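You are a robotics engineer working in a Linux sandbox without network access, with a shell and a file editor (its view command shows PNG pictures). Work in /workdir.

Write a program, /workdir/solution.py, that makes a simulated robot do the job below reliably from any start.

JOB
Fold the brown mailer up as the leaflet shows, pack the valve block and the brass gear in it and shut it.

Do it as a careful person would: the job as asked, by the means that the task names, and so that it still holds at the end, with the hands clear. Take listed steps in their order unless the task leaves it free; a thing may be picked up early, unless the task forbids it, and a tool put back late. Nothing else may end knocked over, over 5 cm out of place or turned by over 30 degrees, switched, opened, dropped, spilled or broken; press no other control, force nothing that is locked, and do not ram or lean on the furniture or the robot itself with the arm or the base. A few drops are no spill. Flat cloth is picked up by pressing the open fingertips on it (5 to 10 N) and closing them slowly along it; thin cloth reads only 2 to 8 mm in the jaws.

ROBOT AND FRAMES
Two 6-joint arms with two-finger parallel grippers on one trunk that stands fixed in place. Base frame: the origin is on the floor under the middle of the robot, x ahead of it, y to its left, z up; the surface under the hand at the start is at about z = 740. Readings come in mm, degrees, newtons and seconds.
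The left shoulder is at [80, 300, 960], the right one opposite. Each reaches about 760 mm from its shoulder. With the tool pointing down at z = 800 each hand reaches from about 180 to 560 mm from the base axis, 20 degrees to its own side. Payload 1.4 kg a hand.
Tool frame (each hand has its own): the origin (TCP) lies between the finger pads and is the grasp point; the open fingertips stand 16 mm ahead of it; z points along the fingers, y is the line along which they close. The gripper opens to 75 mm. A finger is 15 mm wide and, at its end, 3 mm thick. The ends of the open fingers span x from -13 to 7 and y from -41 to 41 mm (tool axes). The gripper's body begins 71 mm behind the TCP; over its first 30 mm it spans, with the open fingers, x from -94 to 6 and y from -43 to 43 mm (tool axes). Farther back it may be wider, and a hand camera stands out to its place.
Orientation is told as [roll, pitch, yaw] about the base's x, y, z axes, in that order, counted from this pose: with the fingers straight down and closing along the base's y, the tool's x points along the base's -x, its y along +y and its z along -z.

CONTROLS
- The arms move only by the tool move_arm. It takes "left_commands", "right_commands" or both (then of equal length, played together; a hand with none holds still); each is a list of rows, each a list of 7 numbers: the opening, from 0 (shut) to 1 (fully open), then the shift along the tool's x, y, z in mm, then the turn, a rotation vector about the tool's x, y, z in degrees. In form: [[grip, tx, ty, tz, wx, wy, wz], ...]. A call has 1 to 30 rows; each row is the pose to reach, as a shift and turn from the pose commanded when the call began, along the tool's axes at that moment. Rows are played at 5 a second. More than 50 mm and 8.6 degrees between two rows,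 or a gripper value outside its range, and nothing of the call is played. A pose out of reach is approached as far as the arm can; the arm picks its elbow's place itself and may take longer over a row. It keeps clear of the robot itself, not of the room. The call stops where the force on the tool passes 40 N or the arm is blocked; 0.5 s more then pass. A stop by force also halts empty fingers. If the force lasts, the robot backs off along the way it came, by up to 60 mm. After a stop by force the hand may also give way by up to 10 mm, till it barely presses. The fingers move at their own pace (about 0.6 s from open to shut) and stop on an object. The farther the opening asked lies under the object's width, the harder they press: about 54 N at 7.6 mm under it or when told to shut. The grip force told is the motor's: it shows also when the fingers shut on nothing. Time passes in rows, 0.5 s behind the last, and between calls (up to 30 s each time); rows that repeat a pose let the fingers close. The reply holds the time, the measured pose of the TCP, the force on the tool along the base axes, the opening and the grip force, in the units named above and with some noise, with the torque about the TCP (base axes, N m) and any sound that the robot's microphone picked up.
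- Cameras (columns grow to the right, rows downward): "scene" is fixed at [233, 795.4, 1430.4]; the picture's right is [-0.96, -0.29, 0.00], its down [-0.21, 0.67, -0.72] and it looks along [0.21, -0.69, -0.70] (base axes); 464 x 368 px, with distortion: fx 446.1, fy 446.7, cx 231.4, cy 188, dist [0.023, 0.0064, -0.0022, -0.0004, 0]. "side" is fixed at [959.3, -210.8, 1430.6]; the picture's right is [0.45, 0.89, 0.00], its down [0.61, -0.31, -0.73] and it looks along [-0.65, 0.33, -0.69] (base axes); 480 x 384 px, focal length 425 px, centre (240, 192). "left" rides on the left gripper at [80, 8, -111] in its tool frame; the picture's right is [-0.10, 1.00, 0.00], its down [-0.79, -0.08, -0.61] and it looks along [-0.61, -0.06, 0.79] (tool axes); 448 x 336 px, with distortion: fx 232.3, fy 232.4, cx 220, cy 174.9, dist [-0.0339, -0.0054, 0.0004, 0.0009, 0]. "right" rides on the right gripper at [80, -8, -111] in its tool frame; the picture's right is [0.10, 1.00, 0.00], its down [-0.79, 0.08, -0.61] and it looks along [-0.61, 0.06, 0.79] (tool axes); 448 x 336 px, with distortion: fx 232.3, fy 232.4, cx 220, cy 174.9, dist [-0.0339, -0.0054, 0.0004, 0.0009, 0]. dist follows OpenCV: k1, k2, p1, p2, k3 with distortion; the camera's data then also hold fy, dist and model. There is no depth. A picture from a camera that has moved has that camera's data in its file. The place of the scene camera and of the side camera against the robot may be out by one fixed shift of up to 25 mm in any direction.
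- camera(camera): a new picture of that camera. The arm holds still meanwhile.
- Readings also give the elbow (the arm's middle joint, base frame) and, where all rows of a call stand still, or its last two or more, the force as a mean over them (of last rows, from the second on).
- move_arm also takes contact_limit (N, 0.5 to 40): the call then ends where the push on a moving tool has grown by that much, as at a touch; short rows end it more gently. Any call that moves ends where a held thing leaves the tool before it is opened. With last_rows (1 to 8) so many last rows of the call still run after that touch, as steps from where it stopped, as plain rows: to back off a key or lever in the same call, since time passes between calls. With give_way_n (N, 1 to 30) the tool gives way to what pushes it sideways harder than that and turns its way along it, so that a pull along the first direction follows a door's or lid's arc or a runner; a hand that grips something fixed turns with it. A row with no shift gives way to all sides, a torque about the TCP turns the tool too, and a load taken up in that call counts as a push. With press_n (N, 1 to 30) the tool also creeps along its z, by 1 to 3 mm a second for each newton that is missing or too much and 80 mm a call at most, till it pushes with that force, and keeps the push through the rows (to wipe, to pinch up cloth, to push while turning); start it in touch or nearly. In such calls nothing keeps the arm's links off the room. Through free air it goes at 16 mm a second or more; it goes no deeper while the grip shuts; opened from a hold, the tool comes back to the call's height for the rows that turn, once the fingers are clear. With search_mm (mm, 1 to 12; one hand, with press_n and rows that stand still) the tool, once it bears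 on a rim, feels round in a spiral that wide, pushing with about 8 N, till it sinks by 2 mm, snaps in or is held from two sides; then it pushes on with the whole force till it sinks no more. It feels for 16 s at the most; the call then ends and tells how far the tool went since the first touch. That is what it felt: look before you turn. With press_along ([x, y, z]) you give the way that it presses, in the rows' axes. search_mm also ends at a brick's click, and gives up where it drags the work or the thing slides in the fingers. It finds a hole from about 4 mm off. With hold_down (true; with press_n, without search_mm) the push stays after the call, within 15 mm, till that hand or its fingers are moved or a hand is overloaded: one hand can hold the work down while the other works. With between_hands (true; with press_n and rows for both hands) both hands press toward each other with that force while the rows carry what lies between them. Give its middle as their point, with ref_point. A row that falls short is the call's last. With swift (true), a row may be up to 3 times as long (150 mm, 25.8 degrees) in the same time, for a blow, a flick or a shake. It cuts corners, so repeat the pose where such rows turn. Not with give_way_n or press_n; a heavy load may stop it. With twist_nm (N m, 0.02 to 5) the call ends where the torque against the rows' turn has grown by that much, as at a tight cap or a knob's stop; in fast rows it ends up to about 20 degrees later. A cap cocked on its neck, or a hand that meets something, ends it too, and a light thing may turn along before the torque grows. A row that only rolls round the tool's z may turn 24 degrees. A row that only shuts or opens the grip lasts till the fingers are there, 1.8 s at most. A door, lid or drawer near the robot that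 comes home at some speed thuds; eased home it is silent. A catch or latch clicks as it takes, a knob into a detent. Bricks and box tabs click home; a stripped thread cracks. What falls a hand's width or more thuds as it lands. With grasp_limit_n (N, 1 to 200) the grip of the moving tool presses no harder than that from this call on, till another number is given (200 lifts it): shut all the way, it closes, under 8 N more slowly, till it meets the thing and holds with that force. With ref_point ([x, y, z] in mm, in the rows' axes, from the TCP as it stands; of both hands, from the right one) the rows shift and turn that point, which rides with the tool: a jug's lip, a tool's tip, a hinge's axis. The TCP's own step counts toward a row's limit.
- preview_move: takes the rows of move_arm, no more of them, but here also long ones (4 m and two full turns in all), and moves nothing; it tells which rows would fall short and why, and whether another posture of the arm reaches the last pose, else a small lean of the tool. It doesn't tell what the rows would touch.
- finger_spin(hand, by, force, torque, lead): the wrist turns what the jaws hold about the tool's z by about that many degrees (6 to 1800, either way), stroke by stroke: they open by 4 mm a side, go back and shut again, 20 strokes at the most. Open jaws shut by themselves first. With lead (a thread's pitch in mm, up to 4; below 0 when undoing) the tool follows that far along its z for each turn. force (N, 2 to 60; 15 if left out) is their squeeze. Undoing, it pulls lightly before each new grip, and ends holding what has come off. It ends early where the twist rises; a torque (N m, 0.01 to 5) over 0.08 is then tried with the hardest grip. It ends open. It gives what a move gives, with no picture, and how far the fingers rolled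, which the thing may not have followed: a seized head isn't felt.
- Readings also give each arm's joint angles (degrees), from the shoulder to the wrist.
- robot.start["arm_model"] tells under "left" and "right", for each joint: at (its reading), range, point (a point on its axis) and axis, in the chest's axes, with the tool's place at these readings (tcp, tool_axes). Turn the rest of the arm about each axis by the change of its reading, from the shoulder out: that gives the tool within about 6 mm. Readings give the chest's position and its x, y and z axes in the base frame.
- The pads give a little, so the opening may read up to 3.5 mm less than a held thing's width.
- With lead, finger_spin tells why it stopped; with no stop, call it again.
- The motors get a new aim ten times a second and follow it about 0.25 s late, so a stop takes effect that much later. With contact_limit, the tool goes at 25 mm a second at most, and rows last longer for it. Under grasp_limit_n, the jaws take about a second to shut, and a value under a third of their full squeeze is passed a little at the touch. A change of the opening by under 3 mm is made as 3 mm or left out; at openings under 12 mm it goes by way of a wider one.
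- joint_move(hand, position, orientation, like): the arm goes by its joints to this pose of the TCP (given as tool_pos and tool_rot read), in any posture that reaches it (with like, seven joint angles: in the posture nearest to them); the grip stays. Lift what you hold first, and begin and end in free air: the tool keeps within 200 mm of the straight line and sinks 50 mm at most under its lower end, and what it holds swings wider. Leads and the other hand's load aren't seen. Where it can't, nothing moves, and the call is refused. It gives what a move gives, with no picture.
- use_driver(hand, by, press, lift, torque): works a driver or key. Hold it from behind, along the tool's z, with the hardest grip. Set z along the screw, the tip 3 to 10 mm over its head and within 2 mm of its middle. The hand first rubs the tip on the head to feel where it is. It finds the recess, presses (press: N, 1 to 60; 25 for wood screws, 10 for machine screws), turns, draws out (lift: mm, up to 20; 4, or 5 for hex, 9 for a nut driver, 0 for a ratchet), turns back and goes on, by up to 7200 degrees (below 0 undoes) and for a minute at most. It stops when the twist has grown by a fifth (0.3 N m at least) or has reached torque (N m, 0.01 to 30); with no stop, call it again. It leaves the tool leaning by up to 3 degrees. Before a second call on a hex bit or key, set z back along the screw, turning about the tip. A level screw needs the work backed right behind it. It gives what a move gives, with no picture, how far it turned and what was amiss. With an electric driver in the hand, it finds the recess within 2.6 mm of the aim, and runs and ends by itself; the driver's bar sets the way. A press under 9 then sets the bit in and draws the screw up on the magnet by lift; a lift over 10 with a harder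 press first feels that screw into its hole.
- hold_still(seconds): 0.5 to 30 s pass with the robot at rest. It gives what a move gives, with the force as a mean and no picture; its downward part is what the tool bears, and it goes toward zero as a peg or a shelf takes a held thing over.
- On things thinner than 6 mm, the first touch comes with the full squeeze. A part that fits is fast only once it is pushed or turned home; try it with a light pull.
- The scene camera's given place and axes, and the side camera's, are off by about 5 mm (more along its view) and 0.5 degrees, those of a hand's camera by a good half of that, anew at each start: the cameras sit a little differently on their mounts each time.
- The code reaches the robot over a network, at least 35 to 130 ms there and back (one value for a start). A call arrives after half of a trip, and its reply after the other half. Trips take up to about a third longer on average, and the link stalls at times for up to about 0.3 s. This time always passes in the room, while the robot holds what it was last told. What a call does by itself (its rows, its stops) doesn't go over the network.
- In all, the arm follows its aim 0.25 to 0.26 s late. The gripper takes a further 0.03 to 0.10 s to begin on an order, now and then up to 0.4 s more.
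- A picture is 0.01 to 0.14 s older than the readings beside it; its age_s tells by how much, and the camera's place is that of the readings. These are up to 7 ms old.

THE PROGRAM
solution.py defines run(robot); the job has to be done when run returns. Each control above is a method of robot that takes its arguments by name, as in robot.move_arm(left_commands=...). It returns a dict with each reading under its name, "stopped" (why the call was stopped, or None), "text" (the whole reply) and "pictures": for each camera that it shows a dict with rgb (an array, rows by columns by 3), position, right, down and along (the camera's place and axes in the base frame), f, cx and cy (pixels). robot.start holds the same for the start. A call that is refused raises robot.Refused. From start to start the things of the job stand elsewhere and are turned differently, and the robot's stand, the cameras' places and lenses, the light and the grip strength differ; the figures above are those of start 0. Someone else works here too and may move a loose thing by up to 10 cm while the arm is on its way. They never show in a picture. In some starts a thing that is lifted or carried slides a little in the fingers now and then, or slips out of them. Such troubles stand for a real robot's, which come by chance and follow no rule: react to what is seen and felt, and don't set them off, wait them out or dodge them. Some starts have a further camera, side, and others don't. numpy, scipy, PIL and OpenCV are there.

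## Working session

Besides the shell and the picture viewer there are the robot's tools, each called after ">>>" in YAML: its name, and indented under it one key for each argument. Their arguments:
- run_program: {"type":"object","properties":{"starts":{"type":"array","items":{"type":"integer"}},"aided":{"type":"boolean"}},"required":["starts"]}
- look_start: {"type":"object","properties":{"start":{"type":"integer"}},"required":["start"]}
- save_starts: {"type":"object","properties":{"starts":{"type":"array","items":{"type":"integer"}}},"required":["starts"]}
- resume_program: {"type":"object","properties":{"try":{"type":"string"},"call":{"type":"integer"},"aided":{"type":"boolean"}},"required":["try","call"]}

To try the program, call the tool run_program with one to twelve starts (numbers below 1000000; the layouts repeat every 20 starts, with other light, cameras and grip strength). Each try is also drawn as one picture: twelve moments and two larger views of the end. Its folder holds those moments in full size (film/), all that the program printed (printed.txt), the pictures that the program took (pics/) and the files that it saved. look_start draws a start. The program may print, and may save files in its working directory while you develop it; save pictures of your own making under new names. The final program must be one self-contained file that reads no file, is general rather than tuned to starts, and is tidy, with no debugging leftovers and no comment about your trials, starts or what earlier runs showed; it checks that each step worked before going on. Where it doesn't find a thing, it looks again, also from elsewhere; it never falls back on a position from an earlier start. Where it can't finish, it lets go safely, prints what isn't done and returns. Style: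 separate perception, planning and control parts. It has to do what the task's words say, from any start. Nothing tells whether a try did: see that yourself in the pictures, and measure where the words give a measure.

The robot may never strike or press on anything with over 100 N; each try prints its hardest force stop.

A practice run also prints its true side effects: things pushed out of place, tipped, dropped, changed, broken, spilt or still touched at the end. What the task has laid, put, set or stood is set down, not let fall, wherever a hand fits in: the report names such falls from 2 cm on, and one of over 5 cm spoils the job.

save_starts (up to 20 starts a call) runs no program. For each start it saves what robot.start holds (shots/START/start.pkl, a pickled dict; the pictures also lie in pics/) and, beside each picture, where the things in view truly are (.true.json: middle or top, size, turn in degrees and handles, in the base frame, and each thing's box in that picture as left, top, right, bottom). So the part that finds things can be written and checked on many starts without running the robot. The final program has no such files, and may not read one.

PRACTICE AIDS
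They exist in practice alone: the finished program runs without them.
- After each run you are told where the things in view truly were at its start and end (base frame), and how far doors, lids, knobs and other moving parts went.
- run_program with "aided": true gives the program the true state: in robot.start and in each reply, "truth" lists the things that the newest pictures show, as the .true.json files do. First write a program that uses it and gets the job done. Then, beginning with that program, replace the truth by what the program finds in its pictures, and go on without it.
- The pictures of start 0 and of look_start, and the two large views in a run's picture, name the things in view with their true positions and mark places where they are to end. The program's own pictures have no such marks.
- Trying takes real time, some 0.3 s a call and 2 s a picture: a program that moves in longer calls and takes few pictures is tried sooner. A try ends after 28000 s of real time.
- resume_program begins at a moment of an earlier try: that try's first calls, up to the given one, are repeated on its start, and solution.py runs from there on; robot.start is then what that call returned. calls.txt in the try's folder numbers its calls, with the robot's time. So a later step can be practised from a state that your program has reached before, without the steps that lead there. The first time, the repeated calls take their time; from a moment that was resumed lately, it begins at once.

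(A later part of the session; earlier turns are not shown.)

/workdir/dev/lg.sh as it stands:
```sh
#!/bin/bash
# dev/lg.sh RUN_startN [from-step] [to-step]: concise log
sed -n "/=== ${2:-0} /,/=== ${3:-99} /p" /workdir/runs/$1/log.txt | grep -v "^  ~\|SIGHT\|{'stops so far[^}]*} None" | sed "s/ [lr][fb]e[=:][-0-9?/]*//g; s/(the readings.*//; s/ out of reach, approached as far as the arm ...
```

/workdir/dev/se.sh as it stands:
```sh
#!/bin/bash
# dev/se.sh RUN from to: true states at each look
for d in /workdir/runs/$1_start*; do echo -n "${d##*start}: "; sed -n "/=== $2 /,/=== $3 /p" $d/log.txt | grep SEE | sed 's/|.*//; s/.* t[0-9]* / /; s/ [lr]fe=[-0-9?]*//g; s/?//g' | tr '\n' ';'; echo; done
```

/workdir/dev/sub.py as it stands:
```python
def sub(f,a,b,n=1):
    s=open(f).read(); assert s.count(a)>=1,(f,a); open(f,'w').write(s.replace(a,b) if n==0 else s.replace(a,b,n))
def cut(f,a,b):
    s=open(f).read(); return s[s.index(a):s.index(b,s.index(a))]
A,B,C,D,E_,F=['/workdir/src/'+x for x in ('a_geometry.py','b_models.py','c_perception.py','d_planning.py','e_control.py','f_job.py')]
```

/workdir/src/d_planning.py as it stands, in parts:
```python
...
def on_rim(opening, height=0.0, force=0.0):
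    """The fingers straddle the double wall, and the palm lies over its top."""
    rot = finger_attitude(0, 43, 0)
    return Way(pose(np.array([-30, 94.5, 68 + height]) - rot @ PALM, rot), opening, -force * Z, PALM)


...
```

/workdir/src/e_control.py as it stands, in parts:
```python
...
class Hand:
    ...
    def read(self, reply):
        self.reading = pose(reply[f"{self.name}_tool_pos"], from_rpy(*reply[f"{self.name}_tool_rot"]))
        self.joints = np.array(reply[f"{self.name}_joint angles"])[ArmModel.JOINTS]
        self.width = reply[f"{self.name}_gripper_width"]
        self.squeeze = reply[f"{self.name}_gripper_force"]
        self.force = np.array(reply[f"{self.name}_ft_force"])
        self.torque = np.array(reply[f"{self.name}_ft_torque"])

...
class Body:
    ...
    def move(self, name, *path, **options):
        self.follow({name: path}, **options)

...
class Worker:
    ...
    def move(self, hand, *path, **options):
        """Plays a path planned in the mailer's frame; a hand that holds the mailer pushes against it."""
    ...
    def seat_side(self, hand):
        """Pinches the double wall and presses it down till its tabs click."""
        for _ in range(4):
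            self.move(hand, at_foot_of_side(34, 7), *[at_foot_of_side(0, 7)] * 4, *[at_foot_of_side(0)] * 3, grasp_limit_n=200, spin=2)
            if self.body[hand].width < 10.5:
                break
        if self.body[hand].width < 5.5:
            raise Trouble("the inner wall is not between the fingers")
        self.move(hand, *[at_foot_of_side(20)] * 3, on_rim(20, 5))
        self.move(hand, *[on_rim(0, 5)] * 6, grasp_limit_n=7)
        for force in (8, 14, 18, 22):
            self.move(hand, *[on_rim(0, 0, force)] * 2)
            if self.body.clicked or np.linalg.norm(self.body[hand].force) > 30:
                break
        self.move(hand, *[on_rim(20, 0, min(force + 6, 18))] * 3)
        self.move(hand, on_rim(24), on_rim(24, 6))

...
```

```bash
cd /workdir && python3 - <<'E'
exec(open('dev/sub.py').read())
sub(E_,"self.move(hand, *[on_rim(20, 0, min(force + 6, 18))] * 3)","self.move(hand, *[on_rim(20, 0, 14)] * 3, *[on_rim(20, 0, 22)] * 3)")
E
dev/se.sh 100 2 5; for s in 19 18 2 0; do echo "--- $s"; W=170 dev/lg.sh 100_start$s 3 4; done
```

```text
0:   ; lbe=27 ; B=20 lbe=29 ; B=40 lbe=29 ; B=40 lbe=29 ; F=22 B=37 lbe=29 ; F=89 B=37 lbe=29 ; F=89 B=36 lbe=29 ; F=89 B=57 lbe=20 lo=-4 rr=2 ;
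12:   ;  ;  ; lbe=29 ; B=21 lbe=29 ; B=40 lbe=29 ; B=40 lbe=29 ; F=38 B=38 lbe=29 ; F=89 B=38 lbe=29 ; F=89 B=57 lbe=21 lo=-5 rr=2 ;
18:   ; lbe=27 ; B=21 lbe=29 ; B=41 lbe=29 ; B=41 lbe=29 ; B=41 lbe=28 ; F=38 B=39 lbe=28 ; F=89 B=39 lbe=28 ; F=89 B=58 lbe=21 lo=-5 rr=2 ;
19:   ; lbe=27 ; B=20 lbe=29 ; B=41 lbe=29 ; B=40 lbe=29 ; B=40 lbe=29 ; F=36 B=39 lbe=29 ; F=88 B=39 lbe=29 ; F=88 B=57 lbe=21 lo=-5 rr=2 ;
2:   ; lbe=26 ; B=18 lbe=30 ; B=41 lbe=30 ; B=40 lbe=30 ; B=40 lbe=30 ; F=5 B=39 lbe=30 ; F=37 B=39 lbe=30 ; F=90 B=38 lbe=30 ; F=90 B=58 lbe=20 lo=-5 rr=2 ;
3:   ;  ; lbe=27 ; B=20 lbe=29 ; B=40 lbe=29 ; B=40 lbe=29 ; F=3 B=34 lbe=29 ; F=36 B=34 lbe=29 ; F=89 B=34 lbe=29 ; F=89 B=34 lbe=29 ; F=89 B=57 lbe=21 rr=2 ;
4:   ; lbe=27 ; B=19 lbe=29 ; B=40 lbe=29 ; B=40 lbe=29 ; F=3 B=36 lbe=29 ; F=39 B=36 lbe=29 ; F=89 B=36 lbe=29 ; F=89 B=57 lbe=22 rr=2 ;
9:   ;  ; lbe=28 ; B=21 lbe=28 ; B=40 lbe=28 ; B=40 lbe=28 ; B=35 lbe=28 ; F=4 B=35 lbe=28 ; F=37 B=35 lbe=28 ; F=89 B=35 lbe=28 ; F=89 B=34 lbe=28 ; F=89 B=58 lbe=20 lo=-4 rr=2 ;
--- 19
=== 3 front wall call 119 t=229
PRINT raising the front wall: there is no room for the hand
#138 t=269 SEE4 338.2 13.0 y-3.0 t0 B=40? | err [-0.9 -0.4  0.1] F:-4/0 0.57 11s 
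#151 t=294 SEE5 360.0 -1.7 y0.6 t0 B=40? | err [-0.6 -0.4 -0.1]  0.59 2s 
#166 t=327 SEE6 360.8 -0.8 y0.0 t0 F=36 B=39 | err [-0.4  1.3 -0. ] F:40/36 0.56 2s 
#185 t=366 SEE7 360.6 -0.2 y-0.2 t0 F=88 B=39 | err [-0.5  1.9 -0.1] L:-6/0 0.60 8s 
=== 4 back wall upright call 185 t=366
--- 18
=== 3 front wall call 119 t=230
PRINT raising the front wall: there is no room for the hand
#138 t=270 SEE4 336.8 9.0 y0.0 t0 B=41? | err [-1.3  0.1 -0.1]  0.62 11s 
#151 t=296 SEE5 362.0 -0.7 y0.0 t0 B=41? | err [-0.6 -0.2 -0.2]  0.58 2s 
#166 t=330 SEE6 362.4 -0.4 y-0.3 t0 F=38 B=39 | err [-0.8  1.4  0.1] F:42/38 0.56 2s 
#185 t=368 SEE7 361.8 0.4 y-0.6 t0 F=89 B=39 | err [-1.2  1.3  0.1]  0.62 8s 
=== 4 back wall upright call 185 t=368
--- 2
=== 3 front wall call 118 t=232
PRINT raising the front wall: there is no room for the hand
#137 t=272 SEE4 335.8 3.6 y-1.3 t0 B=40? | err [-1.1  0.2 -0. ]  0.62 10s 
#150 t=297 SEE5 361.7 0.0 y-0.3 t0 B=40? | err [-0.2  0.1 -0. ]  0.59 2s 
#165 t=331 SEE6 360.6 0.6 y-0.3 t0 F=5 B=39 | err [-0.4  1.8  0.1]  0.64 2s 
#178 t=360 SEE7 360.4 1.0 y-0.2 t0 F=37 B=39 | err [-0.3  2.3  0.1]  0.55 2s 
#197 t=399 SEE8 360.4 1.4 y-0.3 t0 F=90 B=38 | err [-1.6  1.4 -0.2]  0.68 7s 
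=== 4 back wall upright call 197 t=399
--- 0
=== 3 front wall call 119 t=229
#135 t=259 SEE4 365.0 0.0 y-0.6 t0 B=40? | err [ 0.3 -0.5  0.4] L:-4/1 0.55 2s 
  #140 EXTRA act:1968>lift_edge:1499 {'left hand': 'row 9 (row 9: the arm would meet the other arm; short by 6.0 mm and 1.0 degrees)'} None
PRINT raising the front wall: left hand: row 9 (row 9: the arm would meet the other arm; short by 6.0 mm and 1.0 degrees)
  #143 EXTRA back_off:1467>edge_away:1452 {'left hand': 'row 4 (row 4: the arm would meet the other arm; short by 11.0 mm and 0.0 degrees)'} None
  #144 EXTRA back_off:1467>edge_away:1452 {'left hand': 'row 1 (row 1: the arm would meet the other arm; short by 6.0 mm and 1.0 degrees)'} None
#162 t=314 SEE5 364.6 -0.8 y-0.3 t0 F=22? B=37? | err [-0.1 -0.3 -0. ] F:27/22 0.55 11s 
#183 t=359 SEE6 364.2 -0.4 y-0.6 t0 F=89 B=37 | err [-0.7  0.7 -0.2] L:-7/-0 0.68 7s 
=== 4 back wall upright call 183 t=359
```

```bash
cd /workdir && cat src/d_planning.py
```

```text
# ======================================================================
# Planning: tool poses for the left hand in the mailer's frame; the right hand mirrors them
# ======================================================================

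MIRROR = np.diag([1.0, -1.0, 1.0, 1.0])


def attitude(lean, swing=0.0, spin=0.0):
    """The hand leans outward by lean, that lean is swung toward the robot, and the hand spins about its fingers."""
    return turn(Z, swing) @ turn(X, -lean) @ from_rpy(0, 0, spin)


class Way(NamedTuple):
    """A way point: the tool's pose, the opening, and the force with which a point of the tool pushes."""
    pose: np.ndarray
    opening: float
    force: np.ndarray = np.zeros(3)
    point: np.ndarray = TIP

    def shifted(self, shift):
        return self._replace(pose=pose(shift) @ self.pose)

    def pushing(self, force):
        return self._replace(force=np.array(force, float))

    def toward(self, other, share):
        rot = between(self.pose, other.pose, share)[:3, :3]
        opening, force, point, place = (a + share * (b - a) for a, b in zip(
            (*self[1:], apply(self.pose, self.point)), (*other[1:], apply(other.pose, other.point))))
        return Way(pose(place - rot @ point, rot), opening, force, point)


def fingertip_at(place, rot, opening=0.0, finger=1):
    """The way point that puts the inner edge of one fingertip at a place."""
    point = TIP + finger * opening / 2 * Y
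    return Way(pose(np.array(place, float) - rot @ point, rot), opening, point=point)


def placed(hand, frame, path):
    """A path planned for the left hand, for this hand in the base frame."""
    flip = np.eye(4) if hand == "left" else MIRROR
    return [Way(frame @ flip @ way.pose @ flip, way.opening, (frame @ flip)[:3, :3] @ way.force, apply(flip, way.point))
            for way in path]


def unplaced(hand, frame, way):
    """The reverse of placed, for one way point."""
    flip = np.eye(4) if hand == "left" else MIRROR
    return placed(hand, flip @ inverse(frame) @ flip, [way])[0]


def withdrawn(way, distance):
    """A way point drawn back along the fingers."""
    return way.shifted(-distance * way.pose[:3, 2])


CREASE_MOMENT = 1.95  # N mm for each mm of a crease's length
ABOVE_TABLE = 2.0


def finger_attitude(heading, tilt, lean):
    """The fingers close along a heading; the hand leans along it, and tilts across it to its camera's side."""
    return turn(Z, heading) @ turn(X, -lean) @ turn(Y, -tilt) @ from_rpy(0, 0, 0)


class Flap(NamedTuple):
    """A flap that lies flat and is lifted by its edge with the inner face of one open finger."""
    hinge: np.ndarray
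    outward: np.ndarray
    length: float
    moment: float
    thrust: float
    rot: np.ndarray
    finger: int
    opening: float = OPENING

    def way(self, reach, height, push=(0, 0), across=0.0, rot=None, opening=None):
        place = self.hinge + reach * self.outward + height * Z + across * Y
        way = fingertip_at(place, self.rot if rot is None else rot, self.opening if opening is None else opening, self.finger)
        return way.pushing(push[0] * self.outward + push[1] * Z)

    def catching(self):
        """Down on the table beside the edge; the press then eases slowly, till the finger slides against the edge."""
        beside, thrust = self.length + 6, min(self.thrust, 9)
        path = [self.way(beside, 10), self.way(beside, ABOVE_TABLE - 4, (0, -5))]
        path += [self.way(self.length, ABOVE_TABLE - 4 * share, (-thrust, -5 * share)) for share in np.linspace(1, 0, 10)]
        return path + [self.way(self.length, ABOVE_TABLE, (-self.thrust, 0))] * 2

    def on_edge(self, angle, share=1.0):
        """The fingertip bears on the edge, along the flap; friction carries the flap."""
        along = share * min(self.thrust, np.interp(angle, (20, 45), (14, 10.5)))
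        across = share * min(1, angle / 13) * self.moment / self.length
        push = -along * cos(angle) - across * sin(angle), across * cos(angle) - along * sin(angle)
        return self.way(self.length * cos(angle), ABOVE_TABLE + self.length * sin(angle), push)

    def on_pad(self, angle, **more):
        """The edge of the raised flap lies against the finger's pad."""
        across = self.moment / self.length
        along = np.interp(angle, (25, 60), (1.2, 0)) * across
        push = -along * cos(angle) - across * sin(angle), across * cos(angle) - along * sin(angle)
        return self.way(self.length * cos(angle) + CARD / 2 * sin(angle), self.length * sin(angle) - 16, push, **more)

    def on_face(self, angle, lever, moment, **more):
        force = moment / lever
        return self.way(lever * cos(angle) + CARD / 2 * sin(angle), CARD / 2 * (1 - cos(angle)) + lever * sin(angle),
                        (-force * sin(angle), force * cos(angle)), **more)


WALL_MOMENT = CREASE_MOMENT * 2 * EAR_HINGE
FRONT = Flap(np.array([-HALF_DEPTH, 28, 0]), -X, WALL, WALL_MOMENT, 14, finger_attitude(-90, -2, -7), -1, 52)
BACK_EAR = Flap(np.array([83, EAR_HINGE, 0]), Y, EAR, CREASE_MOMENT * 58, 6.5, finger_attitude(0, 8, 6), 1)
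SIDE_WALL = Flap(np.array([0, HALF_WIDTH, 0]), Y, 129.8, CREASE_MOMENT * 115, 5, finger_attitude(0, 25, 5), 1)


def holding(u, v, tilt=35.0, back=8.0):
    """Shut fingertips on the card; the hand is narrow along u."""
    return fingertip_at((u, v, CARD + 5 * sin(tilt) + 3 * sin(back)), finger_attitude(-90, tilt, -back))


class Hold(NamedTuple):
    """Shut fingertips press on the card; the hand comes in from a way point."""
    way: Way
    force: float
    back: float = 90.0
    aside: tuple = (0, 0, 0)

    @property
    def entry(self):
        return withdrawn(self.way, self.back).shifted(self.aside)


HOLD_FOR_BACK = Hold(holding(15, 15, 35, 19), 16)
HOLD_FOR_FRONT = Hold(holding(36, 0, 37, -20), 16, 90, (-30, 0, 20))
HOLD_ASIDE = Hold(fingertip_at((0, 42, CARD + 2.5), finger_attitude(0, 18, 14)), 14, 120, (0, 30, 0))
HOLD_TO_RIGHT = Hold(holding(15, 140, 25, 0), 4)
HOLD_OUTSIDE = Hold(fingertip_at((15, 151, CARD + 2.5), finger_attitude(0, 10, 26)), 16)


def _posts(*posts, opening=0.0):
    return [Way(pose(place, finger_attitude(*angles)), opening) for place, angles in posts]


STATION = pose((370, 0, TABLE))  # the frame of the poses that don't depend on where the mailer lies
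REST, *LOOKOUTS = _posts(((-60, 300, 200), (-45, 10, 0)), ((15, 220, 215), (-26, 7, 0)), ((-40, 260, 205), (-122, 8, 11)))
SURVEY = _posts(((-25, 205, 130), (-100, 25, -35)), ((55, 0, 120), (-90, 10, 5)), ((15, 140, 130), (-40, 40, 60)),
                ((-50, 40, 175), (55, -10, 50)), ((-65, 30, 155), (40, 30, 5)), ((45, 95, 100), (45, 35, -5)),
                ((40, 75, 135), (55, -20, -5)))
SEARCH = _posts(((30, 370, 215), (0, 10, 0)), ((110, 340, 200), (5, 28, 0)), ((-60, 380, 220), (0, -8, 0)),
                ((100, 170, 210), (-10, 22, 0)))
OVER_BOX = _posts(((-40, 150, 150), (-80, 5, 0)), ((-14, 22, 105), (-90, -7, 0)), opening=OPENING)  # in the mailer's frame
SHELF_FRONT, SHELF_TOP = 175.0, 865.0


def intrusion(way, table):
    """How far a hand would reach into the robot's own shelf, or past the free top of the table, where the leaflet leans."""
    x, y, z = apply(way.pose, np.vstack(hand_parts(way.opening) + [CAMERA_STICK])).T
    depth = np.minimum(SHELF_FRONT - x, SHELF_TOP - z)
    if table:
        depth = np.maximum(depth, np.minimum(x - 0.4 * (z - TABLE) - table.far, 320 - np.abs(y)))
    return depth.max()


def feasible(arm, table, path):
    """Whether an arm reaches these way points with room to spare."""
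    joints = arm.middle
    for way in path:
        joints, miss = arm.solve(way.pose, joints)
        if miss > 0.5 or np.abs(joints[:, None] - arm.range).min() < 4 or intrusion(way, table) > -6:
            return False
        if np.linalg.norm(arm.chain(joints)[1][3] - arm.points[1]) > arm.stretch - 8:
            return False
    return True


WORK_SPAN = (369.0, 391.0)  # the mailer's distance at which the hands have room and reach


def span_for_back(table):
    """Where the flat blank has room between the robot and the leaflet."""
    farthest = min(table.far - 303, 350)
    return max(farthest - 30, min(farthest - 16, 268)), farthest


def span_for_front(table):
    """Where the front wall's edge stands out over the table's edge, or else leaves room for a finger on the table."""
    if table.near > 260:
        return 348, min(table.near + 106, 376)
    nearest = max(348, table.near + 130)
    return nearest, nearest + 28


def span_for_lid(table):
    """Where a hand gets in between the half raised lid and the leaflet."""
    farthest = min(table.far - 280, 370)
    return farthest - 22, farthest


class Purchase(NamedTuple):
    """Where shut fingertips bear on the blank's rim to slide it: they come down at the mouth and move in to the seat."""
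    mouth: tuple
    seat: tuple
    attitudes: tuple


NOTCH = Purchase((128, 125), (121, 101), ((-90, 16, 0), (-90, 16, -10), (-65, 20, -18), (-45, 25, -25)))
BETWEEN_TABS = Purchase((0, 246), (0, 225), ((-90, -6, 0), (-90, 0, 0), (-45, 0, 0)))


def sliding(hand, arm, table, purchase, start, goal):
    """The path that takes the blank from one frame to another. The fingers lean ahead, so that their tips brush the table lightly."""
    mouth, seat = (np.array([u, SIDE[hand] * v, -3.5]) for u, v in purchase[:2])
    line = [apply(between(start, goal, share), seat) for share in (0, 0.25, 0.5, 0.75, 1)]
    places = [apply(start, mouth) + height * Z for height in (90, 22, 10, 0)] + line + [line[-1] + height * Z for height in (1, 2, 3, 4, 5)]
    places += [apply(goal, 0.3 * seat + 0.7 * mouth) + height * Z for height in (6, 12, 90)]
    if not all(table.bears(place, 8) for place in places):
        return None
    for ahead, angles in product((15, 7, 0), purchase.attitudes):
        upright = placed(hand, np.eye(4), [Way(pose(rot=finger_attitude(*angles)), 0)])[0].pose[:3, :3]
        rot = turn(unit(np.cross(Z, line[-1] - line[0])), ahead) @ upright
        path = [fingertip_at(place + np.abs(rot[2, :2]) @ (5.5, 3) * Z, rot) for place in places]
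        if feasible(arm, table, path):
            return path
    return None


class Grasp(NamedTuple):
    """The fingers reach down the sides of an item; they close along y of the frame."""
    hand: str
    frame: np.ndarray
    tilt: float
    lean: float

    def way(self, opening, height=0.0):
        place = 2 * self.tilt / PACKING_TILT, 0, 5.5 + height + max(opening, 36) / 2 * abs(sin(self.lean))
        return placed(self.hand, self.frame, [fingertip_at(place, finger_attitude(0, self.tilt, self.lean), opening, 0)])[0]

    def reachable(self, arm, table):
        return feasible(arm, table, [withdrawn(self.way(OPENING), back) for back in (HOVER, 100, 80, 60, 0)] + [self.way(0, 25)])


PACKING_TILT, HOVER = 35.0, 120.0
CLEARING = 355.0  # how far to either side the hands pass low over the table while they fold


def grasps(hand, item, frame):
    """Ways to take an item, the best first."""
    turns = np.arange(-120, 76, 15) if item.round else wrap(SIDE[hand] * yaw_of(frame) + np.array([0, 180]))
    options = [(abs(heading + 10) / 60 + abs(tilt - PACKING_TILT) / 4 + abs(lean) / 3, heading, tilt, lean)
               for heading in turns if -140 < heading < 95 for tilt in (PACKING_TILT, 45, 20, 5) for lean in (0, -7, 7, -13, 13)]
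    return [Grasp(hand, on_table(*frame[:2, 3], SIDE[hand] * heading, TABLE), tilt, lean) for _, heading, tilt, lean in sorted(options)]


def gap_to_blank(point, start, goal):
    """How near the flat blank comes to a point while it slides from one frame to another."""
    spots = np.array([apply(inverse(between(start, goal, share)), point) for share in np.linspace(0, 1, 12)])
    return 0.0 if (panel_at(spots) >= 0).any() else np.linalg.norm((spots[:, None] - EDGE_POINT)[..., :2], axis=2).min()


def out_of_the_way(item, frame, start, goal):
    return np.abs(apply(frame, item.corners)[:, 1]).min() > CLEARING and gap_to_blank(frame[:3, 3], start, goal) > item.radius + 12


def parking_places(hand, item, table, start, goal):
    """Frames where an item can wait while the mailer is folded, the best first."""
    frames = [on_table(x, SIDE[hand] * y, 0, TABLE) for y in (395, 430, 465, 500) for x in (430, 480, 380, 530, 330)]
    return [frame for frame in frames if table.bears(frame[:3, 3], item.radius + 15) and out_of_the_way(item, frame, start, goal)]


def lift_path(flap, angle):
    """From the caught edge up to an angle."""
    return [flap.on_edge(a) for a in np.linspace(0, angle, int(angle // 6) + 1)[1:]]


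def sprung_back(angle):
    """Where a crease comes to rest after it was folded to an angle."""
    return 0.57 * (angle - 12)


def release_path(flap, angle):
    """Back down to where the flap rests, and off its edge."""
    rest = sprung_back(angle)
    back = [flap.on_edge(a, share) for a, share in zip(np.linspace(angle, rest, 4), (0.7, 0.5, 0.3, 0))]
    return back + [back[-1].shifted(10 * flap.outward + 3 * Z)]


def wall_moment(angle):
    """What it takes to hold a wall at an angle; near the floor its ears press on the side walls."""
    return np.interp(angle, (0, 13, 133, 146), (0, 1, 1, 2.5)) * WALL_MOMENT


def sweep(way_at, start, end, step=8):
    return [way_at(a) for a in np.linspace(start, end, int(abs(end - start) // step) + 2)]


def slack(path):
    return [way.pushing((0, 0, 0)) for way in path]


def behind_back_wall(angle, lever, v, gap):
    """A place outside the back wall, or the lid that goes on from it, and the push that holds the wall there."""
    bend = min(angle, 13) * max(0, 1 - WALL / lever)
    outward = np.array([sin(angle + bend), 0, -cos(angle + bend)])
    top = np.array([HALF_DEPTH + WALL * cos(angle), v, CARD / 2 + WALL * sin(angle)])
    place = top + (lever - WALL) * np.cross(outward, Y) + (CARD / 2 + gap) * outward
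    return place, -outward * wall_moment(angle) / lever


def on_raised_ear(angle, tilt, opening=0.0):
    """The fingers take the ear of the lying back wall from its tip, and turn with the wall."""
    place = apply(ear_pose("back", angle, 55), (HALF_DEPTH + 40, EAR_HINGE + 28, CARD / 2))
    way = fingertip_at(place, turn(Y, -angle) @ finger_attitude(0, tilt, 35), opening, 0)
    return way.pushing(behind_back_wall(angle, 50, 0, 0)[1])


def ear_lift_path(hand, arm, table, frame):
    """Way points over the ear and round it, and on up with the wall."""
    for top, tilt in product((56, 50, 45), (-5, 0, -10, 5, -15, -20, -25)):
        entry = on_raised_ear(0, tilt, 62)
        path = [withdrawn(entry, 35).shifted((-15, 0, 30)), withdrawn(entry, 35), entry]
        path += sweep(lambda angle: on_raised_ear(angle, tilt), 0, top, 6)
        if feasible(arm, table, placed(hand, frame, path)):
            return path
    return None


def at_back_wall(angle):
    """Shut fingers carry the lid's far end over, and move down to the wall for the last of the way."""
    share = np.interp(angle, (80, 115), (0, 1))
    rot = between(pose(rot=attitude(72, np.interp(angle, (25, 70), (17, 10)))), pose(rot=finger_attitude(-90, 42, 5)), share)[:3, :3]
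    place, push = behind_back_wall(angle, np.interp(angle, (25, 95, 115, 138), (180, 176, 125, 66)), 84 - 20 * share, 7 - 3.5 * share)
    point = TIP - 24 * (1 - share) * Z
    return Way(pose(place - rot @ point, rot), 0.0, push, point)


def at_front_wall(angle):
    """The near finger pushes the wall over; the wall's top passes between the fingers."""
    rot = finger_attitude(-90, np.interp(angle, (40, 80), (15, 35)), -np.interp(angle, (100, 150), (5, 10)))
    more = dict(rot=rot, across=np.interp(angle, (70, 130), (-4, 18)), opening=np.interp(angle, (45, 100), (OPENING, 24)))
    return FRONT.on_pad(angle, **more) if angle < 85 else FRONT.on_face(angle, np.interp(angle, (110, 140), (45, 50)), 0.7 * WALL_MOMENT, **more)


def nudging_front_wall(angle):
    return FRONT.on_face(angle, 50, 0.3 * WALL_MOMENT, rot=finger_attitude(-90, 38, -22), across=32, opening=0).shifted(-3 * X)


def ear_pose(wall, wall_angle, angle):
    return Mailer(np.eye(4), {wall: wall_angle, f"left {wall} ear": angle}).panel_poses()[f"left {wall} ear"]


def at_ear(wall, wall_angle, angle):
    """Shut fingers on the outer face of the left ear of the front or back wall."""
    panel, lever = ear_pose(wall, wall_angle, angle), 40
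    if wall == "front":
        u, gap = -HALF_DEPTH - np.interp(angle, (60, 120), (12, 20)), 5.5
        rot = finger_attitude(-90, np.interp(angle, (60, 130), (42, 38)), np.interp(angle, (0, 150), (-8, 8)))
    else:
        u, gap = HALF_DEPTH + np.interp(angle, (20, 90), (36, 25)), 4
        rot = finger_attitude(0, np.interp(angle, (20, 100), (12, 32)), np.interp(angle, (10, 90, 150), (62, 30, 25)))
    place = apply(panel, (u, EAR_HINGE + lever, -gap))
    return fingertip_at(place, rot).pushing(panel[:3, 2] * CREASE_MOMENT * 58 / lever)


def on_back_ear(wall_angle, opening=0.0, height=0.0):
    """The fingers take the back wall's ear by its faces and turn with the wall."""
    place = apply(ear_pose("back", wall_angle, 90), (HALF_DEPTH + 33, EAR_HINGE + 37, CARD / 2))
    return fingertip_at(place + height * (Z - 0.85 * X), finger_attitude(0, max(wall_angle - 45, -2) + height / 4, 0), opening, 0)


def at_side(angle):
    """Up to 90 degrees the side rises as one; from there to 270 the inner wall rolls over, ending between the fingers."""
    bend = max(angle - 90, 0)
    angles = {"left outer": min(angle, 90), "left rim": min(bend, 90), "left inner": max(bend - 90, 0)}
    panel = Mailer(np.eye(4), angles).panel_poses()["left inner"]
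    lever = np.interp(angle, (40, 90), (45, 34))
    rot = finger_attitude(0, np.interp(angle, (10, 70, 150), (12, 30, 38)), np.interp(angle, (10, 90, 180, 250), (62, 22, 18, 0)))
    place = apply(panel, (0, 168.1 + lever, -np.interp(angle, (90, 180, 230), (5, 3, 0))))
    across = (HALF_WIDTH + CARD / 2 - place[1]) / rot[1, 1]
    opening = np.interp(angle, (90, 130), (0, 60)) if angle < 180 else min(60, across + 2)
    force = CREASE_MOMENT * 112 / (lever + np.interp(angle, (90, 105), (70, 3))) * panel[:3, 2]
    if angle > 180:
        force[1] = -np.interp(angle, (180, 240), (0, 2))
    return fingertip_at(place, rot, opening, -1).pushing(force)


def on_rim(opening, height=0.0, force=0.0):
    """The fingers straddle the double wall, and the palm lies over its top."""
    rot = finger_attitude(0, 43, 0)
    return Way(pose(np.array([-30, 94.5, 68 + height]) - rot @ PALM, rot), opening, -force * Z, PALM)


def at_foot_of_side(opening, lean=0.0):
    """The fingertips straddle the double wall just over the floor."""
    return fingertip_at((0, 100.5 - max(opening, 12) / 2 + 3 * (opening > 0), 9.5), finger_attitude(0, 28, lean), opening, 0)


def lid_panel(name, lid=0.0, tuck=0.0, wing=0.0):
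    return Mailer(np.eye(4), {"back": 90, "lid": lid, "tuck": tuck, "left wing": wing}).panel_poses()[name]


LID_ROOT, LID_END = HALF_DEPTH + WALL, HALF_DEPTH + WALL + LID


def on_front_wall(opening):
    return fingertip_at((-HALF_DEPTH, 25, 38), finger_attitude(-90, 30, 0), opening, 0)


def at_wing(angle):
    """The near finger pushes the wing round; the far one comes up behind the lid and bears against it."""
    panel, lever = lid_panel("left wing", wing=angle), 36
    rot = finger_attitude(-90, np.interp(angle, (0, 60, 115), (52, 58, 76)), 0)
    place = apply(panel, (LID_ROOT + 50, HALF_LID + lever, -np.interp(angle, (0, 90), (5, 0))))
    opening = min(60, HALF_DEPTH + CARD / 2 + np.interp(angle, (105, 135), (14, 0)) - place[0])
    force = CREASE_MOMENT * 100 / lever * panel[:3, 2]
    force[0] = min(force[0], 0)
    return fingertip_at(place, rot, opening, -1).pushing(force * np.interp(angle, (130, 165), (1, 0)))


def on_tuck(angle, opening=0.0):
    """The fingers take the tuck by its faces and turn with it; opened, the upper one pushes it on."""
    place = apply(lid_panel("tuck", tuck=angle), (LID_END + 41, 25, 0 if opening else CARD / 2))
    return fingertip_at(place, finger_attitude(-90, 45, -min(angle, 72)), opening, 1)


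JAW_DEPTH = 45.0


def over_tuck(depth):
    """The jaws go down over the lid and narrow, so that the near finger folds the tuck in between them."""
    far, near = np.interp(depth, (8, 32), (22, 2)), np.interp(depth, (-26, 0, 20, JAW_DEPTH), (-39, -45, -43, -38))
    place, opening = (HALF_DEPTH + CARD / 2 + far, 20, WALL + LID + 3 - depth), far - near
    force = np.interp(depth, (-25, 0, 25), (0, 4, 4)) * np.array([0.15, 0, -1])
    return fingertip_at(place, finger_attitude(-90, 35, 0), opening, 1).pushing(force)


def carrying_lid(angle, opening=40.0, force=4.0):
    """Lid and tuck lie between the jaws and turn with the hand; the far pad bears on the lid's end."""
    lean = angle + min(angle / 2, 4)
    place = apply(lid_panel("lid", lid=angle), (LID_END + CARD / 2, 20, 0)) + JAW_DEPTH * np.array([sin(lean), 0, -cos(lean)])
    return fingertip_at(place, finger_attitude(-90, 35, -lean), opening, 1).pushing(-force * Z)


def astride_lid(lid, tuck, force=0.0):
    """One fingertip stands on the tuck and, once the hand may lean, one on the lid; each stays on its spot."""
    near = apply(lid_panel("tuck", lid=lid, tuck=tuck), (LID_END + 35, 20, 0))
    span = apply(lid_panel("lid", lid=lid), (LID_END - 42, 20, 0)) - near
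    rot = finger_attitude(-90, 28, -max(np.degrees(np.arctan2(span[2], span[0])), 0))
    return fingertip_at(near - 2.5 * rot[:, 2], rot, np.linalg.norm(span), -1).pushing(-force * Z)


def on_lid(lid, lean, opening, force):
    """The far fingertip presses on the lid."""
    place = apply(lid_panel("lid", lid=lid), (LID_END - 42, 20, -2.5))
    return fingertip_at(place, finger_attitude(-90, 28, -lean), opening, 1).pushing(-force * Z)
```

```bash
cd /workdir && W=200 dev/lg.sh 100_start18 7 9; n=$(grep -n "=== 8" runs/100_start18/log.txt | sed 's/.*call \([0-9]*\).*/\1/'); awk -v n=$n '$1>n && $1<n+22' runs/100_start18/trace.txt | sed 's/| r at=[^>]*F=/| rF=/' | cut -c1-200
```

```text
=== 7 front wall upright call 264 t=574
#275 t=598 SEE13 362.4 1.2 y-0.2 t0 F=90 B=43 | err [-0.9 -2.3  0. ] 0.66 3s 
=== 8 left side call 275 t=598
#293 t=640 SEE14 362.4 1.4 y-0.3 t0 F=90 B=43 lo=18 lr=3? | err [-0.9  3.8  0. ] L:5/1 0.63 5s 
  #307 EXTRA roll:2022>roll_side:1582 {} stopped in row 9 (left hand): the held thing left the tool; the commanded pose is now the measured one
  #315 EXTRA act:2036>seat_side:1595 {'heard': 'click, click'} None
  #316 EXTRA act:2036>seat_side:1598 {} stopped in row 2 (left hand):  at 40 N 
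PRINT locking the left side: stopped in row 2 (left hand):  at 40 N 
#336 t=739 SEE15 364.2 6.6 y-1.3 t0 F=90? B=91? lo=90 lr=88 li=91 | err [-0.6  1.5 -0.1] lr:70/88 li:102/91 0.58 23s 
=== 9 right side call 336 t=739
276 let_go:1431 l at=-0,48,14 err=0.5,-0.1,-0.2 ff=0,0,0 P=-1,-1,2 F=3 w=0
277 let_go:1432 l at=-28,68,97 err=3.3,-1.3,0.4 ff=0,0,0 P=-2,2,0 F=3 w=0
278 rest:1409 l at=-51,299,184 err=0.2,-0.9,-2.2 ff=0,0,0 P=-0,-0,2 F=2 w=0
279 hold:1424 r at=-4,-45,17 err=-3.3,-2.0,0.2 ff=0,0,0 P=3,2,-2 F=4 w=0
280 hold:1425 r at=-0,-42,6 err=-4.2,-4.3,-5.0 ff=0,0,-14 P=1,3,-25 F=25 w=0 >> 
281 lift_edge:1497 l at=-0,234,20 err=-4.5,1.8,-0.2 ff=0,0,0 P=-1,-1,-1 F=3 w=75 | rF=26 w=0 >> 
282 lift_edge:1498 l at=0,228,2 err=-4.7,0.6,-0.2 ff=0,-5,0 P=-1,-3,0 F=3 w=75 | rF=27 w=0 >> 
283 lift_edge:1499 l at=-0,185,98 err=0.2,-10.2,-0.6 ff=0,-5,-3 P=-1,-2,3 F=3 w=75 | rF=27 w=0 >> lo=42 lr=13 li=10
284 lift_edge:1500 l at=0,230,50 err=-1.5,0.2,-0.6 ff=0,0,0 P=-2,1,1 F=3 w=75 | rF=27 w=0 >> lo=18 lr=3 li=1
285 lift_edge:1501 l at=-0,258,90 err=3.7,-0.4,1.0 ff=0,0,0 P=-1,-0,1 F=2 w=75 | rF=27 w=0 >> 
286 rest:1409 l at=-51,299,184 err=2.1,-1.1,-0.1 ff=0,0,0 P=3,1,1 F=3 w=0 >> 
287 look_from:1736 l at=24,221,199 err=0.1,0.5,-1.5 ff=0,0,0 P=4,-2,1 F=5 w=0 >> 
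289 look_from:1736 l at=-36,261,189 err=-1.6,1.1,0.1 ff=0,0,0 P=-4,1,-0 F=4 w=0 >> 
291 rest:1409 l at=-51,299,184 err=0.3,1.6,-0.4 ff=0,0,0 P=-3,0,-0 F=3 w=0 >> 
294 let_go:1431 r at=0,-48,14 err=1.3,0.8,-0.5 ff=0,0,0 P=-2,-1,1 F=3 w=0
295 let_go:1432 r at=-28,-69,97 err=3.8,2.5,-1.4 ff=0,0,0 P=-2,-1,0 F=3 w=0
296 rest:1409 r at=-48,-304,184 err=1.2,3.2,-0.8 ff=0,0,0 P=-1,-0,2 F=3 w=0
```

```bash
cd /workdir && cat dev/dbg.py
```

```text
# ---------------------------------------------------------------- development helpers
import pickle, base64, time, traceback, builtins, io, sys, types
np.set_printoptions(precision=1, suppress=True, linewidth=200)
def push(self, point):
    """The force with which a point of the tool pushes; the joints with least friction count most."""
    tool, points, axes = self.model.chain(self.joints)
    borne = np.cross(axes, (tool[:3, 3] - points) / 1000) @ self.force + axes @ self.torque
    levers = np.cross(axes, (apply(tool, point) - points) / 1000)
    return -np.linalg.lstsq(levers / ArmModel.DRAG[:, None], borne / ArmModel.DRAG, rcond=None)[0]

def wait(self, seconds=0.5):
    self._take_in(self.robot.hold_still(seconds=seconds))

Hand.push, Body.wait, Hand.adrift, Body.clicked, Mailer.tipped = push, wait, False, False, False
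AB = {'front wall': 'front', 'back wall': 'back', 'lid': 'lid', 'tuck flap': 'tuck'}
for _h in HANDS:
    AB.update({f'{_h} front ear': f'{_h} front ear', f'{_h} back ear': f'{_h} back ear', f'{_h} outer wall': f'{_h} outer',
               f'{_h} wall top': f'{_h} rim', f'{_h} inner wall': f'{_h} inner', f'{_h} lid wing': f'{_h} wing'})
def short(n): return ''.join(x[0] for x in n.split()) if ' ' in n else n[0].upper()
TEXT, CASES, ITEMLOG = [], [], []
TRUTH, FIRST, LAST, STATES = False, 0, 99, {}
def log(*a): TEXT.append(' '.join(map(str, a)))
def print(*a): builtins.print(*a); log('PRINT', *a)
def site(k=1):
    st = [f'{f.name}:{f.lineno}' for f in traceback.extract_stack() if f.name not in ('move', 'travel', '<module>', 'call', 'diff', '_play', '_traced', 'follow', 'run', 'site', 'post', 'carry', '<listcomp>', '<genexpr>', '<lambda>')]
    return '>'.join(st[-k:])
class Spy:
    seen = None; body = None
    def diff(s, name, r):
        f = s.fine(); now = dict(x=f[0, 3], y=f[1, 3], yaw=yaw_of(f), tilt=s.T['brown mailer']['tilt'], **{short(k): v for k, v in s.angles().items()})
        for k in ('valve block', 'brass gear', 'leaflet'):
            if k in s.T: now.update({short(k) + a: v for a, v in zip('xyz', s.T[k].get('centre', ()))})
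        if s.seen is None: s.seen = now
        ch = {k: v for k, v in now.items() if abs(v - s.seen.get(k, 0)) > (1.5 if k in ('x', 'y', 'yaw') else 2.5)}
        F = [np.linalg.norm(r[f'{h}_ft_force']) for h in HANDS]
        if ch or max(F) > 15:
            log(f'  ~{s.n} {site()} F={F[0]:.0f},{F[1]:.0f} w={r["left_gripper_width"]:.0f},{r["right_gripper_width"]:.0f}', ' '.join(f'{k}={v:.0f}' for k, v in ch.items())); s.seen = {**s.seen, **ch}
    def __init__(s, robot, n=0):
        s.r = robot; s.start = robot.start; s.Refused = robot.Refused; s.n = n; s.T = {}; s.fresh = set(); s.last = dict(robot.start); s.take(robot.start)
    def take(s, r):
        s.last.update(r)
        for t in r.get('truth', []): s.T[t['name'].replace('brown mailer ', '')] = t
        if 'truth' in r: s.fresh = {AB.get(t['name'].replace('brown mailer ', '')) for t in r['truth']}
    def __getattr__(s, name):
        def call(**kw):
            r = getattr(s.r, name)(**kw); s.n += 1; s.take(r)
            extra = {k: v for k, v in r.items() if not k.startswith(('left_', 'right_', 'chest', 'truth', 'pict', 'text', 'time', 'stopped', 'taken', 'stops so far', 'left joints', 'right joints'))}
            if extra or r.get('stopped'): log(f'  #{s.n} EXTRA {site(2)}', str(extra)[:200], r.get('stopped'))
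            if 'brown mailer' in s.T and 'left_ft_force' in r: s.diff(name, r)
            return r
        return call
    def frame(s):
        m = s.T['brown mailer']; return on_table(*m['centre'][:2], m['yaw'] + 90, TABLE)
    def fine(s):
        A, B = [(0, 0)], [s.T['brown mailer']['centre'][:2]]
        for k, p in (('front wall', (-56.5, 0)), ('back wall', (56.5, 0)), ('left outer wall', (0, 98.2)), ('right outer wall', (0, -98.2))):
            if k in s.T and np.linalg.norm(apply(s.frame(), (*p, 0))[:2] - s.T[k]['pivot'][:2]) < 4: A.append(p); B.append(s.T[k]['pivot'][:2])
        if len(A) < 3: return s.frame()
        a, b = np.array(A) @ (1, 1j), np.array(B) @ (1, 1j); r = ((b - b.mean()) * (a - a.mean()).conj()).sum(); r /= abs(r); c = b.mean() - r * a.mean()
        return on_table(c.real, c.imag, np.degrees(np.angle(r)), TABLE)
    def boxed(s): return s.angles().get('right inner', 0) > 80 and s.angles().get('right outer', 0) > 85
    def angles(s): return {v: s.T[k]['now'] for k, v in AB.items() if k in s.T}
    def state(s):
        m = s.T.get('brown mailer')
        if not m: return ''
        f = s.fine()
        return f"{f[0,3]:.1f} {f[1,3]:.1f} y{yaw_of(f):.1f} t{m['tilt']} " + ' '.join(f"{short(k)}={v:.0f}{'' if k in s.fresh else '?'}" for k, v in s.angles().items() if abs(v) >= 1.5 and not (s.boxed() and k not in ('lid', 'tuck') and 87 < v < 92.5))
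def sh(job, h, tag=''):
    body, frame = job.body, job.mailer.frame; H = body[h]; tip = H.aim.point; I = inverse(frame); r = lambda v: ' '.join(f'{x:.1f}' for x in v)
    log(f"#{body.robot.n} {tag} {h[0]} tip={r(apply(I @ H.pose, tip))} err={r(apply(I @ H.pose, tip) - apply(I @ H.aim.pose, tip))} P={r(H.push(tip) @ frame[:3, :3])} |F|={np.linalg.norm(H.force):.0f} w={H.width:.0f}/{H.squeeze:.0f} | {body.robot.state()}")
def _module():
    m = types.ModuleType('sol'); m.__dict__.update(globals()); sys.modules['sol'] = m
    for v in list(globals().values()):
        if isinstance(v, (type, types.FunctionType)) and v.__module__ == __name__: v.__module__ = 'sol'
def save(name, job):
    _module(); spy, views = job.body.robot, job.views; job.body.robot, job.views = None, []
    pickle.dump(dict(job=job, n=spy.n, T=spy.T, time=spy.last['time']), open(f'{name}.pkl', 'wb')); job.body.robot, job.views = spy, views
def restore(robot):
    class U(pickle.Unpickler):
        def find_class(s, m, n): return globals()[n] if m == 'sol' else super().find_class(m, n)
    d = U(io.BytesIO(base64.b64decode(STATE))).load(); spy = Spy(robot, d['n']); spy.T = {**d['T'], **spy.T}; job = d['job']; job.body.robot = spy
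    for H in job.body.hands.values(): H.read(robot.start)
    known = [v for v in globals().values() if isinstance(v, Hold)]
    job.holds = {h: (next((k for k in known if np.allclose(k.way.pose, by.way.pose)), by) if isinstance(by, Hold) else by, w) for h, (by, w) in job.holds.items()}
    return job
_png = lambda a: cv2.imencode('.png', a)[1]
_init = View.__init__
def _view_init(view, picture, *a):
    _init(view, picture, *a); view.picture = {k: v for k, v in picture.items() if k != 'rgb'}
View.__init__ = _view_init
def packed(job, view):
    return dict(hand=view.hand, joints=view.joints, pose=view.pose, hidden=_png(view.hidden), picture={**view.picture, 'rgb': _png(view.rgb)}, colour=job.body[view.hand].card_colour)
def truth(job):
    spy = job.body.robot; spy.camera(camera='scene'); job.body.wait()
    return Mailer(spy.fine(), spy.angles())
_recognise = Job.recognise
def _logged(job, guesses, loose, spread):
    t = time.process_time(); seen, agreement = _recognise(job, guesses, loose, spread); t = time.process_time() - t
    true, spy = truth(job), job.body.robot
    off = ' '.join(f'{short(k)}:{seen.angles[k]:.0f}/{true.angles[k]:.0f}' for k in CREASES if abs(seen.angles[k] - true.angles[k]) > 4)
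    log(f'#{spy.n} t={spy.last["time"]:.0f} SEE{len(CASES)}', spy.state(), '| err', motion_vector(inverse(true.frame) @ seen.frame)[[0, 1, 5]], off, f"a={agreement:.2f} {t:.0f}s", "TIPPED" * seen.tipped)
    CASES.append(dict(n=spy.n, step=job.step, views=[packed(job, v) for v in job.views], guesses=[(g.frame, g.angles) for g in guesses], loose=loose, spread=spread,
                      frame=true.frame, angles=true.angles, tilt=spy.T['brown mailer']['tilt'], items={k: spy.T.get(k) for k in ('valve block', 'brass gear')}, table=vars(job.body.table)))
    return (true, 1.0) if TRUTH else (seen, agreement)
Job.recognise = _logged
_sight = Job.best_sight
def _logged_sight(job, item, views):
    frame, fit = _sight(job, item, views); spy = job.body.robot; t = spy.T.get(item.name)
    log(f'#{spy.n} SIGHT {site(2).split('>')[0]} {item.name} views={len(views)} fit={fit:.2f}', None if frame is None else np.r_[frame[:2, 3], yaw_of(frame)], t and (t['centre'], t['yaw']))
    if len(views) == 1: ITEMLOG.append(dict(n=spy.n, item=item.name, view=packed(job, views[0]), true=t, table=vars(job.body.table)))
    return frame, fit
Job.best_sight = _logged_sight
_peek = Job.look_into_box
def _logged_peek(job, hand):
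    view = _peek(job, hand); spy = job.body.robot; job.body.wait(); log(f'#{spy.n} PEEK', hand, *[f'{i.name} {share_in_box(view, i, job.mailer.frame):.2f} {apply(inverse(spy.fine()), spy.T[i.name]["centre"])}' for i in ITEMS])
    ITEMLOG.append(dict(n=spy.n, item='box', view=packed(job, view), true={k: spy.T.get(k) for k in ('valve block', 'brass gear')}, frame=spy.fine(), angles=spy.angles(), table=vars(job.body.table)))
    return view
Job.look_into_box = _logged_peek
TRACE, JOB = [], []
_play0 = Body._play
def _traced(body, rows, **o):
    aims = rows[-1]
    try: _play0(body, rows, **o)
    finally:
        frame = JOB[0].mailer.frame if JOB and JOB[0].mailer else np.eye(4); I = inverse(frame); r = lambda v: ','.join(f'{x:.0f}' for x in v); q = lambda v: ','.join(f'{x:.1f}' for x in v)
        TRACE.append(f'{body.robot.n} {site()} ' + ' | '.join(f"{h[0]} at={r(apply(I @ w.pose, w.point))} err={q(apply(I @ body[h].pose, w.point) - apply(I @ w.pose, w.point))} ff={r(w.force @ frame[:3, :3])} P={r(body[h].push(w.point) @ frame[:3, :3])} F={np.linalg.norm(body[h].force):.0f} w={body[h].width:.0f}" for h, w in aims.items()))
        if TEXT and TEXT[-1].startswith(f'  ~{body.robot.n} '): TRACE[-1] += ' >> ' + ' '.join(TEXT[-1].split()[4:])
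Body._play = _traced
def go(job, first, last):
    JOB[:] = [job]
    spy = job.body.robot
    for k, (name, step) in list(enumerate(job.steps()))[first:last + 1]:
        job.step = k
        if k: save(f's{k}', job)
        log(f'=== {k} {name} call {spy.n} t={spy.last["time"]:.0f}'); step()
        if k == 0:
            true = truth(job); log('survey err', motion_vector(inverse(true.frame) @ job.mailer.frame)[[0, 1, 5]], job.body.table.near, job.body.table.far, job.body.table.sides)
    save(f's{k + 1}', job); log(f'=== {k + 1} END call {spy.n} t={spy.last["time"]:.0f}')
def main(robot):
    job = restore(robot) if FIRST else Job(Body(Spy(robot)))
    try:
        if FIRST: job.step = FIRST; job.views = job.look_from([h for h in HANDS if h not in job.holds], LOOKOUTS) if FIRST in (1, 10, 11) else []
        go(job, FIRST, LAST); job.free_hands()
    except (Unfinished, Trouble) as t:
        print('STOPPED', job.step, t); job.back_off()
    truth(job); print(job.body.robot.state())
def run(robot):
    try: main(robot)
    except Exception: print(traceback.format_exc()[-700:])
    finally:
        pickle.dump(CASES, open('cases.pkl', 'wb')); pickle.dump(ITEMLOG, open('items.pkl', 'wb')); open('trace.txt', 'w').write('\n'.join(TRACE) + '\n'); open('log.txt', 'w').write('\n'.join(TEXT) + '\n')
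```

```bash
cd /workdir && awk '$1>=300 && $1<=322' runs/100_start18/trace.txt | sed 's/| r at=[^>]*F=/| rF=/; s/ [lr][fb]e=[-0-9?]*//g' | cut -c1-170; echo; for d in runs/100_start* runs/095_start*; do echo -n "${d##*/} "; grep "seat_side" $d/trace.txt | sed 's/|.*//' | grep "ff=0,0,-" | sed 's/.*ff=0,0,-\([0-9]*\).* F=\([0-9]*\) w=\([0-9]*\).*/\1:\2\/w\3/' | tr '\n' ' '; echo; done
```

```text
300 turn_back_wall:1563 r at=29,-95,42 err=-2.2,-0.1,-3.0 ff=0,0,-12 P=3,-0,-20 F=20 w=2 >> B=76
301 raise_side:1573 l at=-7,243,27 err=-4.5,-0.2,1.2 ff=0,0,0 P=0,1,-2 F=2 w=0 | rF=20 w=2 >> 
302 raise_side:1574 l at=-0,94,106 err=-2.7,-10.2,4.8 ff=0,-6,-2 P=0,-2,-3 F=3 w=22 | rF=19 w=2 >> lo=90 lr=13 li=10
303 turn_back_wall:1563 r at=19,-95,35 err=-3.0,-0.9,-3.9 ff=0,0,-12 P=1,-1,-14 F=13 w=2 >> B=90
304 roll_side:1582 l at=0,60,80 err=-8.3,1.4,-6.5 ff=0,-2,-6 P=1,-1,-3 F=3 w=60 | rF=13 w=2 >> y=5 yaw=1 lr=72 li=12
305 roll_side:1582 l at=-0,57,69 err=-6.9,7.5,-8.4 ff=-0,-0,-6 P=3,-4,-7 F=8 w=46 | rF=12 w=2 >> lo=80 lr=83 li=27
306 roll_side:1582 l at=-0,58,59 err=-5.2,3.9,-5.6 ff=0,-0,-6 P=2,-3,-5 F=8 w=46 | rF=9 w=2 >> lr=71 li=49
307 roll_side:1582 l at=-0,81,32 err=-2.6,-3.6,1.1 ff=0,-2,-2 P=0,-0,-1 F=7 w=19 | rF=3 w=2 >> lo=90 lr=93 li=68
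308 roll_side:1582 l at=-0,81,32 err=-1.0,-4.1,0.7 ff=0,-2,-2 P=4,-2,-5 F=15 w=19 | rF=8 w=2
309 seat_side:1587 l at=-0,94,9 err=3.1,1.3,1.5 ff=0,0,0 P=2,-3,-5 F=7 w=8 | rF=11 w=2 >> y=7 lr=73 li=107
310 seat_side:1592 l at=-30,94,73 err=-1.9,1.1,-1.1 ff=0,0,0 P=-2,2,1 F=3 w=20 | rF=11 w=2 >> lr=76 li=104
311 seat_side:1593 l at=-30,94,73 err=0.4,1.8,0.0 ff=0,0,0 P=-1,3,1 F=3 w=9 | rF=10 w=3
312 seat_side:1595 l at=-30,94,68 err=1.8,2.0,-0.1 ff=0,0,-8 P=5,-1,-21 F=20 w=9 | rF=11 w=3 >> x=364 yaw=-1
313 seat_side:1595 l at=-30,94,68 err=1.3,2.4,-1.9 ff=0,0,-14 P=6,-2,-24 F=25 w=9 | rF=9 w=3 >> lr=78
314 seat_side:1595 l at=-30,94,68 err=0.0,3.2,-3.3 ff=0,0,-18 P=5,0,-27 F=24 w=9 | rF=10 w=3 >> li=101
315 seat_side:1595 l at=-30,94,68 err=-0.3,3.1,-5.7 ff=0,0,-22 P=2,-1,-27 F=25 w=9 | rF=10 w=3 >> 
316 seat_side:1598 l at=-30,94,68 err=-1.2,2.7,-6.7 ff=0,0,-18 P=1,-0,-5 F=6 w=20 | rF=2 w=3 >> lr=88 li=91
317 back_off:1459 l at=24,98,11 err=0.4,-0.0,0.5 ff=0,0,0 P=-1,2,-2 F=4 w=20 | rF=5 w=3
318 edge_away:1452 l at=24,98,11 err=0.1,-0.7,0.8 ff=0,0,0 P=-0,1,-1 F=2 w=32
319 edge_away:1452 l at=24,98,72 err=-2.1,-0.3,-2.3 ff=0,0,0 P=-2,0,3 F=3 w=32
320 edge_away:1452 l at=24,98,140 err=-0.2,0.5,-2.4 ff=0,0,0 P=-0,1,3 F=2 w=32
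321 rest:1409 l at=-52,293,184 err=2.4,-1.5,0.6 ff=0,0,0 P=2,1,1 F=3 w=0

100_start0 8:22/w9 14:14/w20 8:26/w9 14:15/w20 
100_start12 8:25/w9 14:27/w9 18:18/w20 8:22/w9 14:15/w20 
100_start18 8:20/w9 14:25/w9 18:24/w9 22:25/w9 18:6/w20 8:21/w9 14:14/w20 
100_start19 8:24/w9 14:29/w9 18:15/w20 8:24/w9 14:15/w20 
100_start2 8:23/w9 14:13/w20 8:22/w9 14:11/w20 
100_start3 8:22/w9 14:28/w9 18:16/w20 8:25/w9 14:11/w20 
100_start4 8:20/w9 14:13/w20 8:22/w9 14:12/w20 
100_start9 8:21/w9 14:11/w20 8:26/w9 14:14/w20 
095_start10 8:23/w9 14:28/w9 18:26/w9 22:28/w9 20:25/w20 8:25/w9 
095_start11 8:25/w9 8:28/w9 
095_start13 8:19/w9 14:23/w9 18:24/w9 22:25/w9 8:7/w9 
095_start15 8:20/w9 14:23/w9 18:24/w9 8:23/w9 
095_start16 8:22/w9 8:23/w9 
095_start17 8:20/w9 14:25/w9 18:25/w9 8:25/w9 
095_start3 8:25/w9 14:28/w9 8:24/w9 
095_start4 
```

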